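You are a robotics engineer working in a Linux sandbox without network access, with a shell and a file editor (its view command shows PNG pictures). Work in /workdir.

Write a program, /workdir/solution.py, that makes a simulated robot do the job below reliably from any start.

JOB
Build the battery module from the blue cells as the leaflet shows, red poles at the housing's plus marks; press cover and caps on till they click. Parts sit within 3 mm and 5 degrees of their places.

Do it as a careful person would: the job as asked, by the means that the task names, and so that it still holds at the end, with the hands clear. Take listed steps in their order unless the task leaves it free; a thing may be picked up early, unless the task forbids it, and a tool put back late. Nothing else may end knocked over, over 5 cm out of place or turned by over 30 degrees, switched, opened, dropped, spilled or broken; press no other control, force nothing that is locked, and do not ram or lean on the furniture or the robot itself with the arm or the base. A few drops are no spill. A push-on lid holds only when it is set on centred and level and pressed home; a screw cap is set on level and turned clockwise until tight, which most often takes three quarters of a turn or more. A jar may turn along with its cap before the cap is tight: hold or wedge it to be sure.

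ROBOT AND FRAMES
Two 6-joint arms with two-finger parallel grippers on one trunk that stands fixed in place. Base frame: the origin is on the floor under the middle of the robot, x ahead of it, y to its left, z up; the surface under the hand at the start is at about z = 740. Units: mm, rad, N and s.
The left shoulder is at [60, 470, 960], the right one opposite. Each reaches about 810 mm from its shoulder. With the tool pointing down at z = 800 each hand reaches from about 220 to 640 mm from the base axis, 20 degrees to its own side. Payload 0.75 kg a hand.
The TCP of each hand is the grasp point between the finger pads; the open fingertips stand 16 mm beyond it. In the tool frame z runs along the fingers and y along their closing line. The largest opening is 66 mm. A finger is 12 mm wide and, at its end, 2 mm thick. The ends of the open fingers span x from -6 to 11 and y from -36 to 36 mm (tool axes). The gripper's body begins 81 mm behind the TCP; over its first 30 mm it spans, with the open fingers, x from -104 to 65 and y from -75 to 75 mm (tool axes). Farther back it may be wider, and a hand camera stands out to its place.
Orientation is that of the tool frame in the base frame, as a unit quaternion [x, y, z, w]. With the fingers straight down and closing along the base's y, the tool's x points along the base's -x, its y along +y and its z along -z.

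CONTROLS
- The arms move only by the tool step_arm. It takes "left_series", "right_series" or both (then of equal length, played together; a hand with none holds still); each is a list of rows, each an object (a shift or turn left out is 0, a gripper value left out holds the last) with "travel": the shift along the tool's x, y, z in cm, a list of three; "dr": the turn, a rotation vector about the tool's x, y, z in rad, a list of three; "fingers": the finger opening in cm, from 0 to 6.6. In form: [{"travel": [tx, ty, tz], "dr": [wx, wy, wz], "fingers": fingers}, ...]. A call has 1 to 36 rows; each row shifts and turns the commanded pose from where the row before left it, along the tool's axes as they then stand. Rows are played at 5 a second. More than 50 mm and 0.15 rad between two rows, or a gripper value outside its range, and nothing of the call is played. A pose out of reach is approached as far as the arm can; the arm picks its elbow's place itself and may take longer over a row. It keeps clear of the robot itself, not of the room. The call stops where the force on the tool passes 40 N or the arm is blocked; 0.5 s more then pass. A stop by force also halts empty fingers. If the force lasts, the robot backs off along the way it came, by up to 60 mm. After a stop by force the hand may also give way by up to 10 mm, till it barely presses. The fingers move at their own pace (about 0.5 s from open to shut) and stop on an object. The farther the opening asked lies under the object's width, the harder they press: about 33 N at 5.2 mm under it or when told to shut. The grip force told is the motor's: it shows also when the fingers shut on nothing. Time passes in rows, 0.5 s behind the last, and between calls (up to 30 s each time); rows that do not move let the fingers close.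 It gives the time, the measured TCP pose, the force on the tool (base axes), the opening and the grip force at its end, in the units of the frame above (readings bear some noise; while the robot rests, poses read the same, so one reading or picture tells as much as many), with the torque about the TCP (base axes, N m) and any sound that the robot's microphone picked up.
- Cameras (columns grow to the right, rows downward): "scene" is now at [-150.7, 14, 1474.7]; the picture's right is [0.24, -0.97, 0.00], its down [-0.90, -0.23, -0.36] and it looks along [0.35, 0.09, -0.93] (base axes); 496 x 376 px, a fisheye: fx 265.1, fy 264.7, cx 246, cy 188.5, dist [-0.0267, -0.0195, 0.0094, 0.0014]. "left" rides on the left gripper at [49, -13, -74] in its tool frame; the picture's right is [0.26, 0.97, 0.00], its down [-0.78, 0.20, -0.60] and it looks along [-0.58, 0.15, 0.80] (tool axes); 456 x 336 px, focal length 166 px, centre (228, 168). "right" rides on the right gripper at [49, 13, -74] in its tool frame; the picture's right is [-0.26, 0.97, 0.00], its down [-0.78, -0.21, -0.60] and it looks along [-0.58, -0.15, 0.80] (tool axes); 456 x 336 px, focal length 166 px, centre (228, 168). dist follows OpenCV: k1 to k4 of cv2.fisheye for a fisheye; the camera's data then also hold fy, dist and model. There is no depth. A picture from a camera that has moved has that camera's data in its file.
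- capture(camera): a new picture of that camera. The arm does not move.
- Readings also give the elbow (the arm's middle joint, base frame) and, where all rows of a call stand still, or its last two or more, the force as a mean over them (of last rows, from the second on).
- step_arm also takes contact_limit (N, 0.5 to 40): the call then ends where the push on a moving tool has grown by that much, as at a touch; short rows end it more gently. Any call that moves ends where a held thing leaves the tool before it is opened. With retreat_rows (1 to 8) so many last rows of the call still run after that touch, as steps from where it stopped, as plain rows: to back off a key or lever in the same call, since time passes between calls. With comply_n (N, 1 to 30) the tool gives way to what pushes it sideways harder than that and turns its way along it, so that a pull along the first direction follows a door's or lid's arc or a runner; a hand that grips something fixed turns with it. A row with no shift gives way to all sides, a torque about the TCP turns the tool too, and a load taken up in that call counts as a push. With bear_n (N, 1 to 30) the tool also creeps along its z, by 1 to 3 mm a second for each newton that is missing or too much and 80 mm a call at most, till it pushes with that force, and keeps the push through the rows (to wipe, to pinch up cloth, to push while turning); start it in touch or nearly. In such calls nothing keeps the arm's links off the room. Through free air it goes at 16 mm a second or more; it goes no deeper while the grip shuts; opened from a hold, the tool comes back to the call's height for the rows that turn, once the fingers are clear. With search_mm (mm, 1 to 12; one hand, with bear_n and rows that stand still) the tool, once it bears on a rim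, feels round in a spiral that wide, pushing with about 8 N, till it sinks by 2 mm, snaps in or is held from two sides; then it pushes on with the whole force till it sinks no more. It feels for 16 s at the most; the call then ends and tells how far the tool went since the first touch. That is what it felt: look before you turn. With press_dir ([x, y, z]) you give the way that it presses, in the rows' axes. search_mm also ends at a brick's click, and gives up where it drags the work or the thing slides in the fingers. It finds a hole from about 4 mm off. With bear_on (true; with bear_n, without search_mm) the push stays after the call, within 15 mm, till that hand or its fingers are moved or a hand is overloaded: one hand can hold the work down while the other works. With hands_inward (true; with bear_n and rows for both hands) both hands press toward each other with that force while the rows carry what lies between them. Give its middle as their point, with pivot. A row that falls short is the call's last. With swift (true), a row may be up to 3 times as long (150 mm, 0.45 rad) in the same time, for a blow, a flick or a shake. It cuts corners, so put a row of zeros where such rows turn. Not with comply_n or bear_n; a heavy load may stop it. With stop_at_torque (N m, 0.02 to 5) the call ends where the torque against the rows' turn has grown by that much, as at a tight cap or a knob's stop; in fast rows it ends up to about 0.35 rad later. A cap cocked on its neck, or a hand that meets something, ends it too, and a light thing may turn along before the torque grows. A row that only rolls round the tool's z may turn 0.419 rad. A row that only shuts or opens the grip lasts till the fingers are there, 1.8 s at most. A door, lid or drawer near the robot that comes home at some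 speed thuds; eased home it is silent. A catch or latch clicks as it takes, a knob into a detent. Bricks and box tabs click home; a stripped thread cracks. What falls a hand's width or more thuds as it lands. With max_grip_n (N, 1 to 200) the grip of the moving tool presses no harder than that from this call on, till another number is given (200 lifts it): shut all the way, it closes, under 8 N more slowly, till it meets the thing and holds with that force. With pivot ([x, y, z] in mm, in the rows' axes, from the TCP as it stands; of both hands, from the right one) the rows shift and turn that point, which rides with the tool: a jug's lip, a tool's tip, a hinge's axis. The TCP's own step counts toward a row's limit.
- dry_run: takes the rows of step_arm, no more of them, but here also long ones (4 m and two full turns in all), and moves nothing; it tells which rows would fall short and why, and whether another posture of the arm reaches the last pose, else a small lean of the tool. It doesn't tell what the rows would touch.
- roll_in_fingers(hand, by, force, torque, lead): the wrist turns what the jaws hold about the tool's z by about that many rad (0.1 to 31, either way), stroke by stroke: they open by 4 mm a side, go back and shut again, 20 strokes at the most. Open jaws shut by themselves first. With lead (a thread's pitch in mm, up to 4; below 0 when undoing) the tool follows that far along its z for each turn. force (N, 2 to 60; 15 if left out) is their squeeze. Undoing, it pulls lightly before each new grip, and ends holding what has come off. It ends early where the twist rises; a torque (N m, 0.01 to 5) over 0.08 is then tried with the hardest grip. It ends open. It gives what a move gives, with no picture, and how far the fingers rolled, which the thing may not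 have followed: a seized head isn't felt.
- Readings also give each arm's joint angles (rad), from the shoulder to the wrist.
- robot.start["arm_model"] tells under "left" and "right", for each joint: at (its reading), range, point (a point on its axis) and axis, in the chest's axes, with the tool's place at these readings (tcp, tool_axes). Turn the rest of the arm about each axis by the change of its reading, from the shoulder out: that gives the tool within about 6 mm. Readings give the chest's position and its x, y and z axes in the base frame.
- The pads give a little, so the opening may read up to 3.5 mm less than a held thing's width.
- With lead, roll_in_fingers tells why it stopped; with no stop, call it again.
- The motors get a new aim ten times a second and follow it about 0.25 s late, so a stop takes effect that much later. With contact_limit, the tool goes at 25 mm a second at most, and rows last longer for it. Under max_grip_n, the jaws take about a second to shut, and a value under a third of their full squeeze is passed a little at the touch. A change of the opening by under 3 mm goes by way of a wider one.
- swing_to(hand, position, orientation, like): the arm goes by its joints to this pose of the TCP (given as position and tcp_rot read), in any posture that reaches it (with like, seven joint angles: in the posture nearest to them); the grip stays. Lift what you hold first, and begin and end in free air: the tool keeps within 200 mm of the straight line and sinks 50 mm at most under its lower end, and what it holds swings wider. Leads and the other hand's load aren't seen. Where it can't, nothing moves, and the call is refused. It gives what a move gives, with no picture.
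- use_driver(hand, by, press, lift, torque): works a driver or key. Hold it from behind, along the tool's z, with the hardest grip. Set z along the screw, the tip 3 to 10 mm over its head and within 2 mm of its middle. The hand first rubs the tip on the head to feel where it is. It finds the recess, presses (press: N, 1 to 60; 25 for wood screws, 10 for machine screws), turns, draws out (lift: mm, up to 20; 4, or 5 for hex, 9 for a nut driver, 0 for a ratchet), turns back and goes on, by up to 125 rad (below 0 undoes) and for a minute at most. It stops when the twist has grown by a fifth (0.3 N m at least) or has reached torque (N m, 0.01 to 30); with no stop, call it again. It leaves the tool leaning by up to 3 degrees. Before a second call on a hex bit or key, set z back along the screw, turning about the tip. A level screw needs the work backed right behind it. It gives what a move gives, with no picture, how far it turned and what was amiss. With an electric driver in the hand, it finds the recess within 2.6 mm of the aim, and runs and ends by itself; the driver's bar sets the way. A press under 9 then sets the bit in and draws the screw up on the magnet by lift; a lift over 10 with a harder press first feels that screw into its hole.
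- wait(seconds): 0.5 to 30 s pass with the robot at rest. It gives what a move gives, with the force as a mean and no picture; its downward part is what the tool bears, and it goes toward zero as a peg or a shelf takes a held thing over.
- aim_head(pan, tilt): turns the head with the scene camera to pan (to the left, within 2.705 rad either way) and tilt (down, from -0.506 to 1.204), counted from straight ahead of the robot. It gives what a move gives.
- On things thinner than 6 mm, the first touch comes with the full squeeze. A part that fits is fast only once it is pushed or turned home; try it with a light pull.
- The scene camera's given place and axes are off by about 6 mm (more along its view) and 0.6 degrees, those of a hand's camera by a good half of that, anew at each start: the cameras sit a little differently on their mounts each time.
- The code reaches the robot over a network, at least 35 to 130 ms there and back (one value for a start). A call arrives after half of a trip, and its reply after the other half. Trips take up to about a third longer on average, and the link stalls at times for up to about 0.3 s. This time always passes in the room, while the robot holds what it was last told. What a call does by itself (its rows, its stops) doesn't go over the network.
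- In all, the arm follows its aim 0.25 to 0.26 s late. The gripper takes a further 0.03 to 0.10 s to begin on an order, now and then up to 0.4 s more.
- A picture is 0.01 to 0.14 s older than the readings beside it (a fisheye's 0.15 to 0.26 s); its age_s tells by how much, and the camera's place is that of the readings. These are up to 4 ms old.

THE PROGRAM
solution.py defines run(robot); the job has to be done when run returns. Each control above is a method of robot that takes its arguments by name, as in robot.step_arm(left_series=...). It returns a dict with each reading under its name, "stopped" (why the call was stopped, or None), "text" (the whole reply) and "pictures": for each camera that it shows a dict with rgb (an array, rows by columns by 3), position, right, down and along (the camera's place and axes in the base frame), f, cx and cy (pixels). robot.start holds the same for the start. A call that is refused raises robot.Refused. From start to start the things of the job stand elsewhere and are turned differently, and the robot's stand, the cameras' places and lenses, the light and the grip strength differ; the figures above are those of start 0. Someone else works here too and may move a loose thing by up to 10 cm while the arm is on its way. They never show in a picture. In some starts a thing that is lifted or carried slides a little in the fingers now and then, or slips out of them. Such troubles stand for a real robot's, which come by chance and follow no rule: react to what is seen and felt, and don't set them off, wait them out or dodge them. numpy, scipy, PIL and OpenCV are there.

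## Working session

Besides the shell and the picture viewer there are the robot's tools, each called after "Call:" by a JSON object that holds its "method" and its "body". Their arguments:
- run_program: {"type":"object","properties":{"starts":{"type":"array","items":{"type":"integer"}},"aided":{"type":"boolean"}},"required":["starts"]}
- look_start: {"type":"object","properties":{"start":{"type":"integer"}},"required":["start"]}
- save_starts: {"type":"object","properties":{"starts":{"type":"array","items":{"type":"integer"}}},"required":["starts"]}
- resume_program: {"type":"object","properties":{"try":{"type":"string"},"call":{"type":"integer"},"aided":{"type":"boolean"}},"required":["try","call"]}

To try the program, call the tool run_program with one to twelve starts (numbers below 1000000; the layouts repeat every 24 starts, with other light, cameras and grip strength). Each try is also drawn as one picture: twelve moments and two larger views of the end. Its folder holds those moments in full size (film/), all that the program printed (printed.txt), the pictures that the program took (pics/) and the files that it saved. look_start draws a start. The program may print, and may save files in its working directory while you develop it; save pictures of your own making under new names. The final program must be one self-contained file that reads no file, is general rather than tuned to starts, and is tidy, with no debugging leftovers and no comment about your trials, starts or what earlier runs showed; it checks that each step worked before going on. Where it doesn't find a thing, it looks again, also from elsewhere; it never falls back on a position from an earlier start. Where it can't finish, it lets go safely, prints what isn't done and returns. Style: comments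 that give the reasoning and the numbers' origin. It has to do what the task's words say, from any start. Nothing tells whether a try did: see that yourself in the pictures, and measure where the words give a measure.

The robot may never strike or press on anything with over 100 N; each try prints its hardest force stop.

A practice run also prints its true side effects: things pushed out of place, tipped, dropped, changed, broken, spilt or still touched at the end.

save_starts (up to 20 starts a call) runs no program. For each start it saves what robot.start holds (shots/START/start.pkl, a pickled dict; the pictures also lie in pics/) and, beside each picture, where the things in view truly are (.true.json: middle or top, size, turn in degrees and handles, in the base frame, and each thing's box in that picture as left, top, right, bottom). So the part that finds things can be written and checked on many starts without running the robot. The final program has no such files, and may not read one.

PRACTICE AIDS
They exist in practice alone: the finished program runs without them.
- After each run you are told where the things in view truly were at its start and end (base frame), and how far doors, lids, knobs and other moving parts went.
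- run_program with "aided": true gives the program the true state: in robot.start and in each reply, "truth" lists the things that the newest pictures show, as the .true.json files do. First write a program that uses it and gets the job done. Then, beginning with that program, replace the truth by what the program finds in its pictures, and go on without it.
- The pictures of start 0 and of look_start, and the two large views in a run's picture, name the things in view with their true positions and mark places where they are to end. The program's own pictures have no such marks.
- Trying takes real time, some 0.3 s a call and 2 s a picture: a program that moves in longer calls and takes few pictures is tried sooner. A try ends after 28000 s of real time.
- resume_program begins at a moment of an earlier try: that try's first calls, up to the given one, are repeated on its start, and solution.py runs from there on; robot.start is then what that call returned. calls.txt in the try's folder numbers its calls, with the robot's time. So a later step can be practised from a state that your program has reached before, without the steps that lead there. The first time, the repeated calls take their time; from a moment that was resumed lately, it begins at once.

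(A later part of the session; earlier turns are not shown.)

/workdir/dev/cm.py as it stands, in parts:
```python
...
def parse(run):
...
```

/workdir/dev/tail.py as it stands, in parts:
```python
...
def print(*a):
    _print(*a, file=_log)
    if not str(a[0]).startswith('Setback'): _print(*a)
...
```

View /tmp/m345.png

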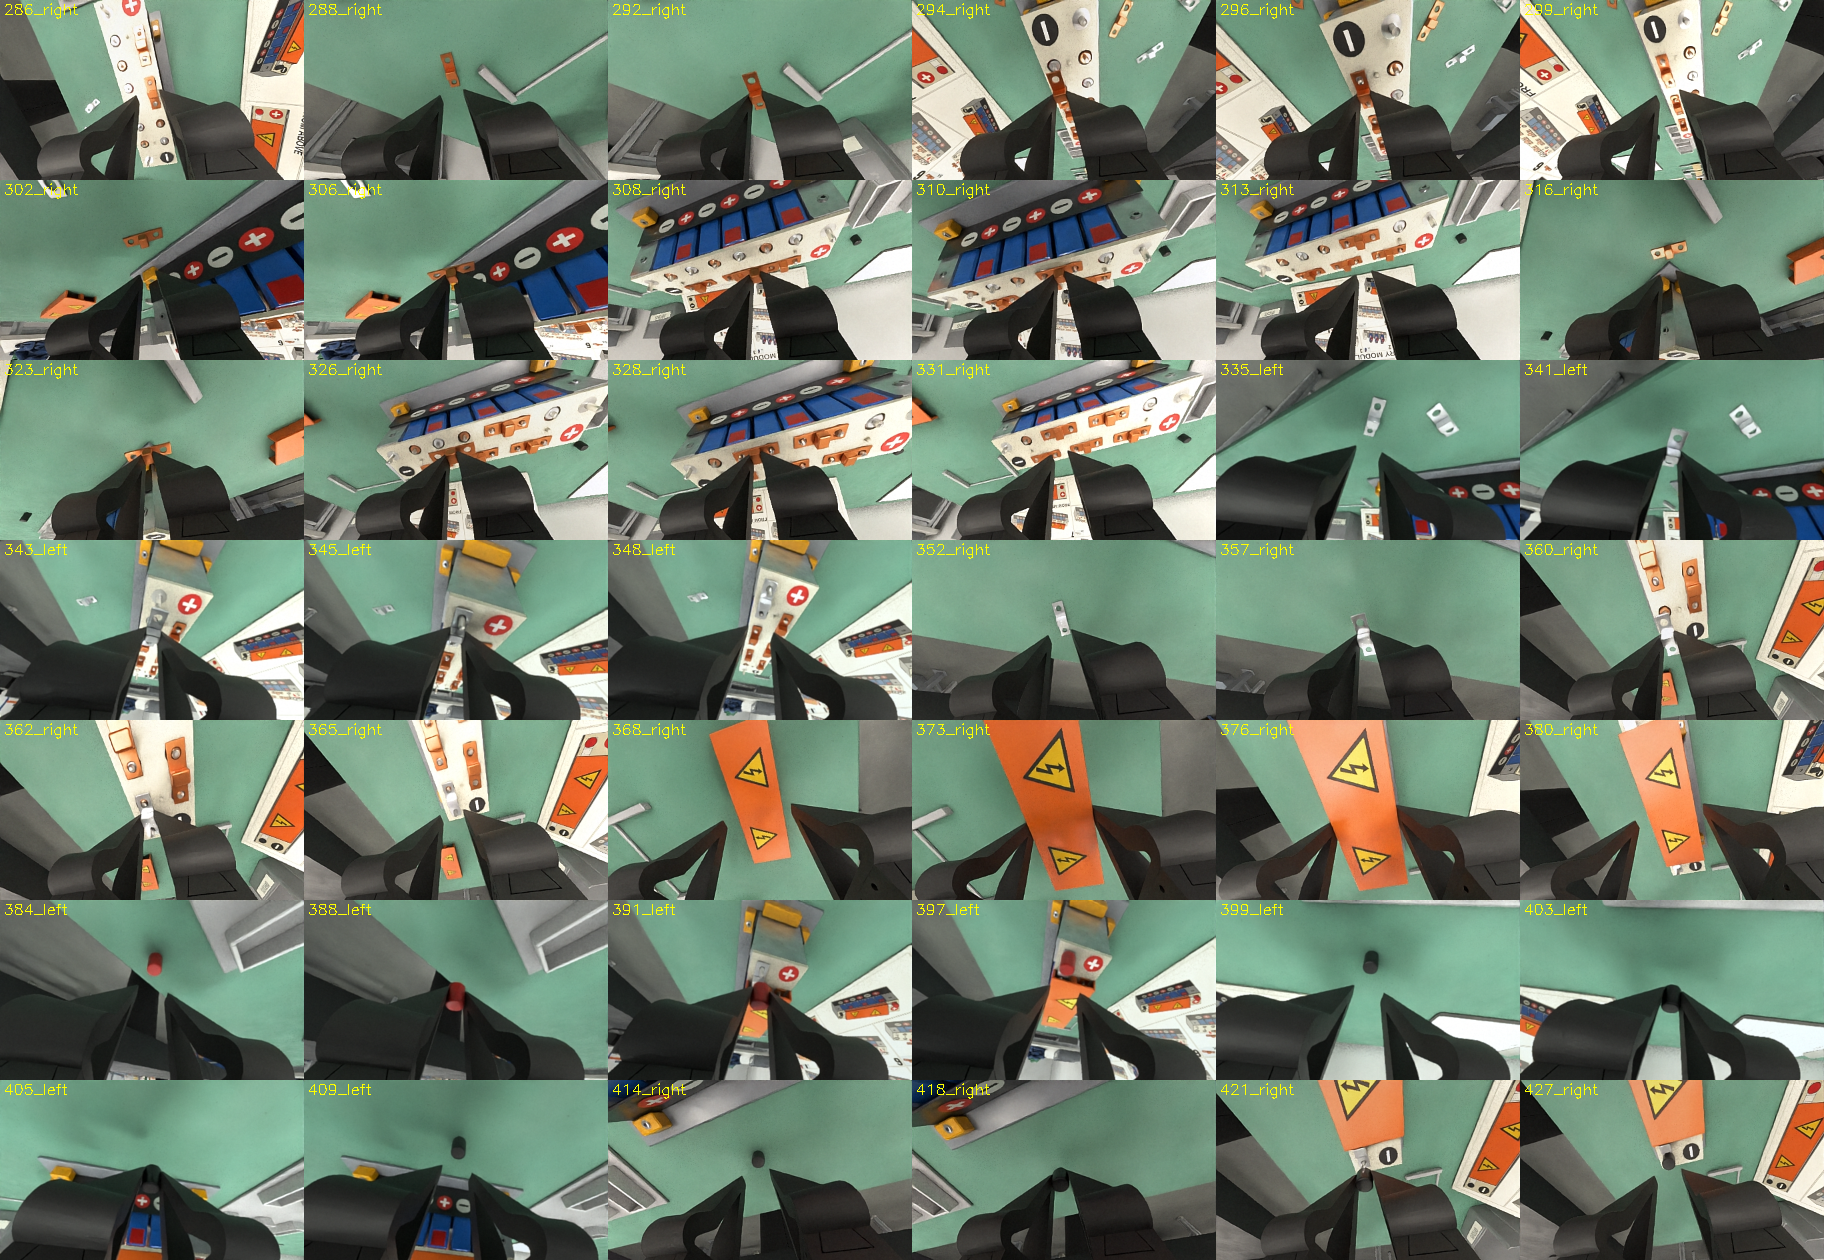

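View /tmp/m340.png

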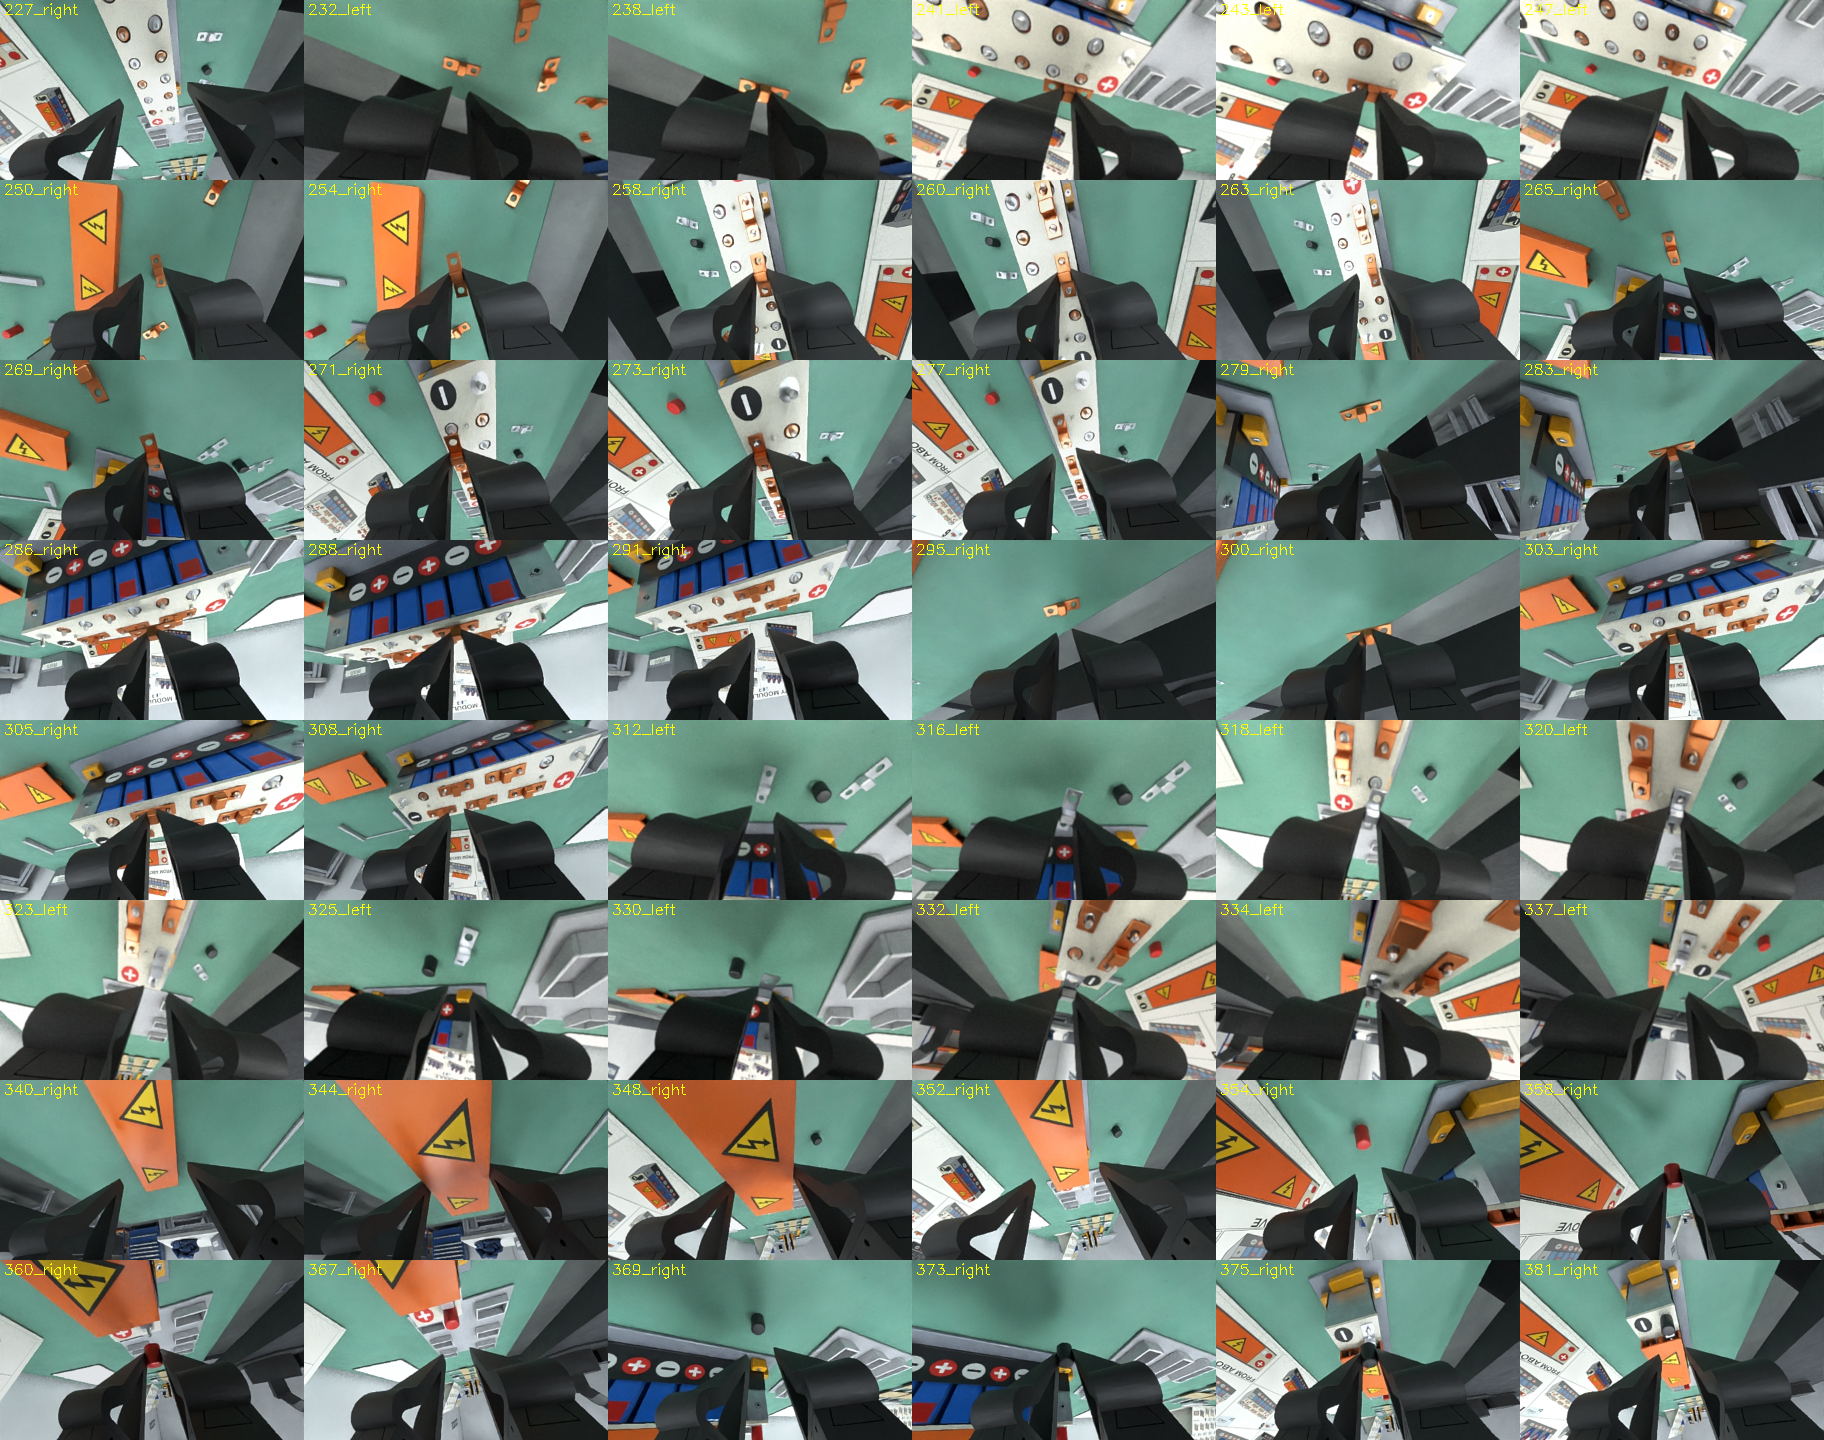

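View /tmp/m346.png

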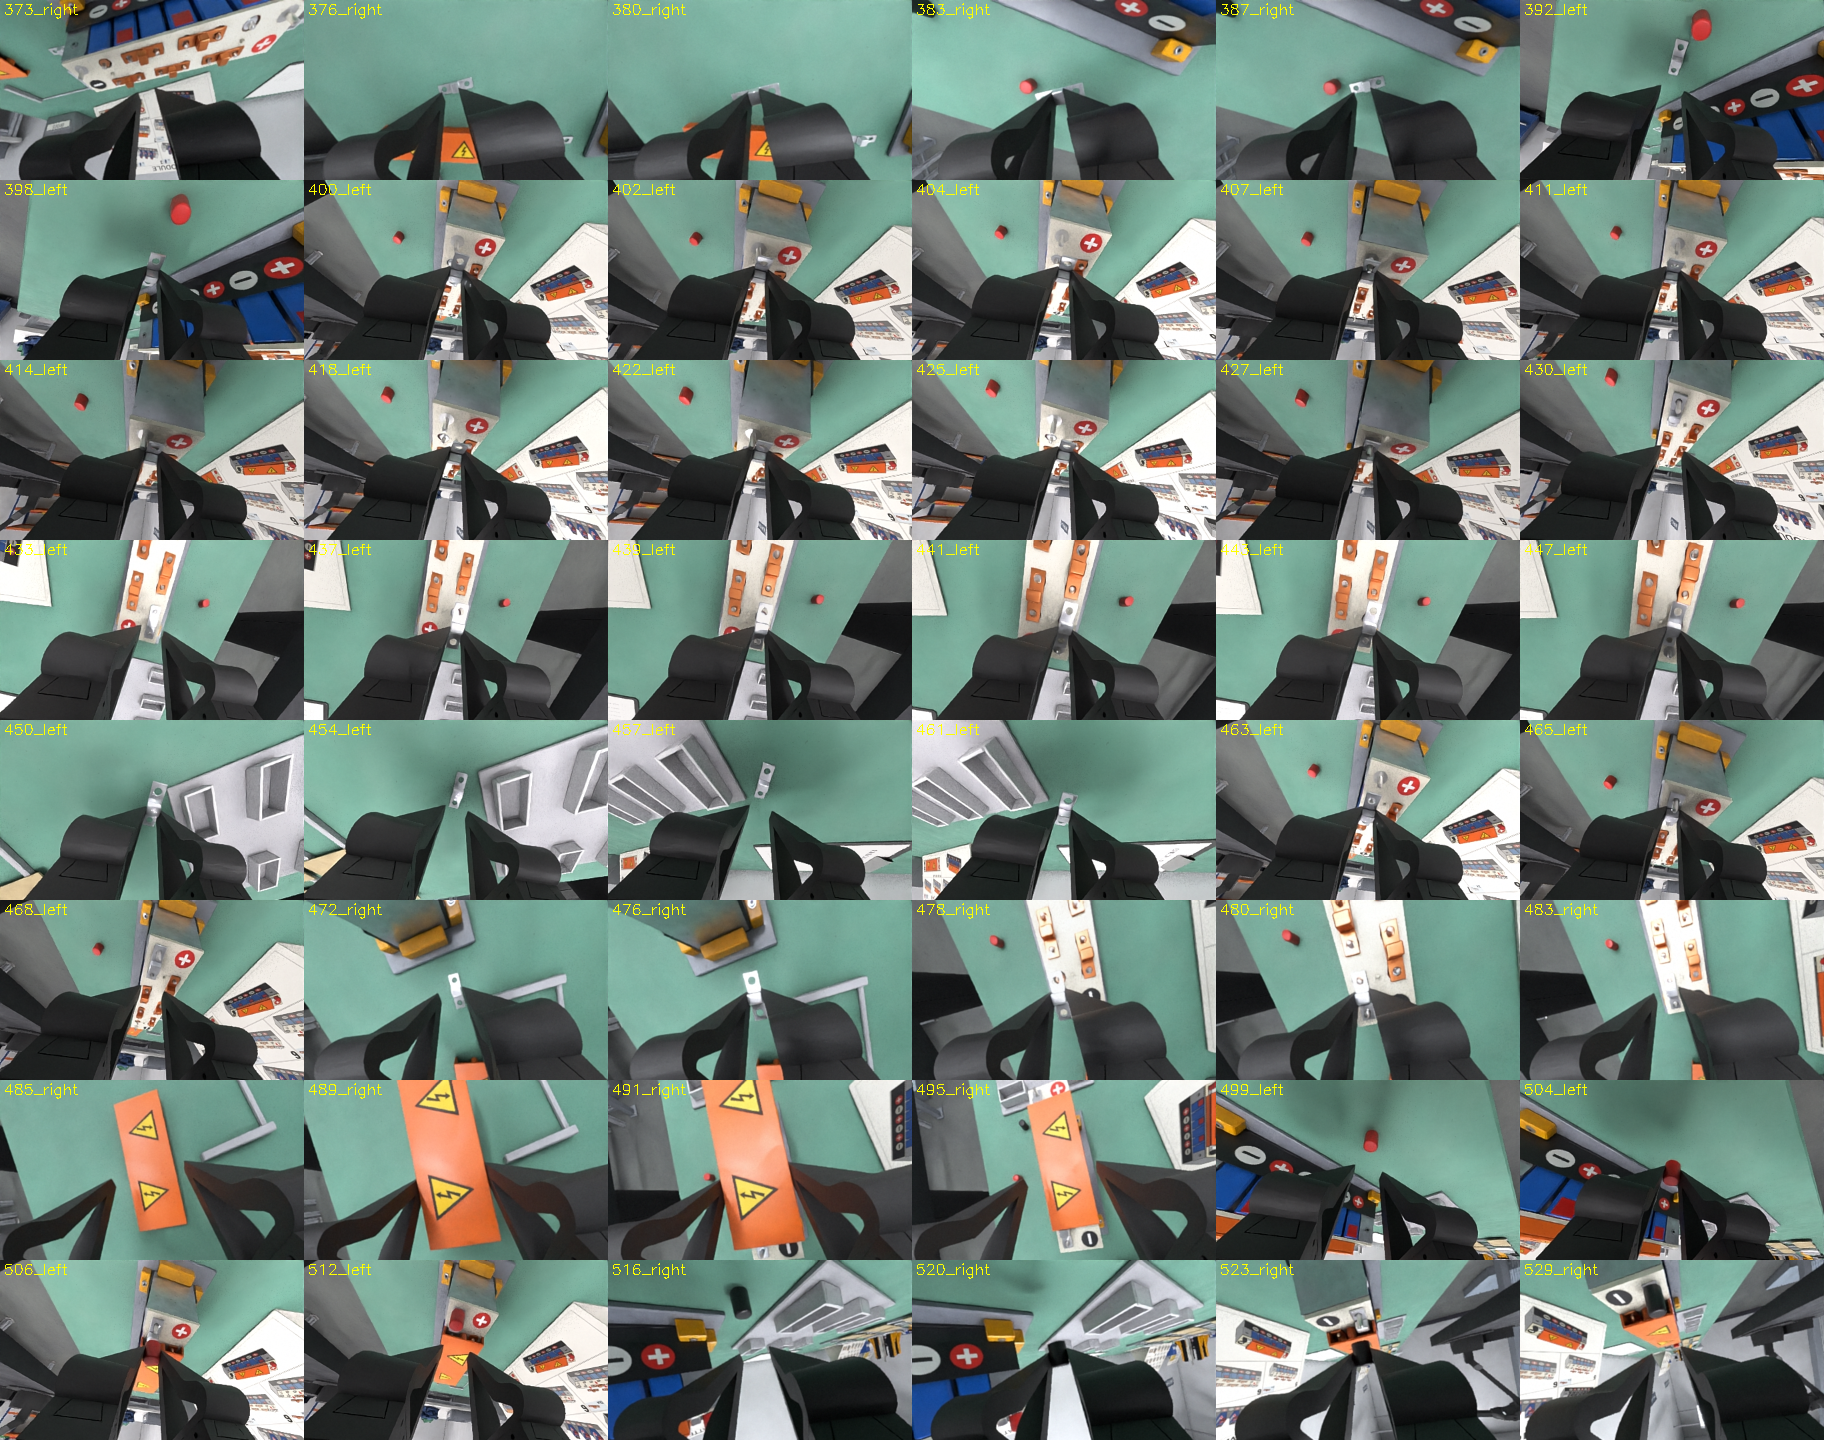

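```bash
cd /workdir && python3 -c "import ast;ast.parse(open('solution.py').read());print('parses')"; grep -nE "open\(|truth|pickle|imread|imwrite|np\.load|note\(" solution.py; for d in runs/039_* runs/040_*; do cmp -s $d/solution.py solution.py || echo differs $d; done; grep -l "The module is built" runs/039_*/printed.txt runs/040_*/printed.txt | wc -l; cat runs/039_*/printed.txt runs/040_*/printed.txt | sed -E 's/(the )(cell|copper strap|silver strap|red cap|black cap|cover|carrier)/\1X/' | sort | uniq -c | sort -rn
```

```text
parses
24
     24 The module is built.
     11 Setback: the X does not sit in its place
      9 Setback: the X is not where it was
      5 Setback: the fingers don't get down to the X
      3 Setback: the fingers shut to 0.0 mm, not on the X
      3 Setback: the X lies otherwise than was thought
      3 Setback: the X doesn't sit in the hand as it should
      3 Setback: stopped in row 7 (left hand): the held thing left the tool; the commanded pose is now the measured one
      2 Setback: the X does not go into its place
      1 Setback: stopped in row 8 (right hand): the held thing left the tool; the commanded pose is now the measured one
      1 Setback: stopped in row 7 (right hand): the held thing left the tool; the commanded pose is now the measured one
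```

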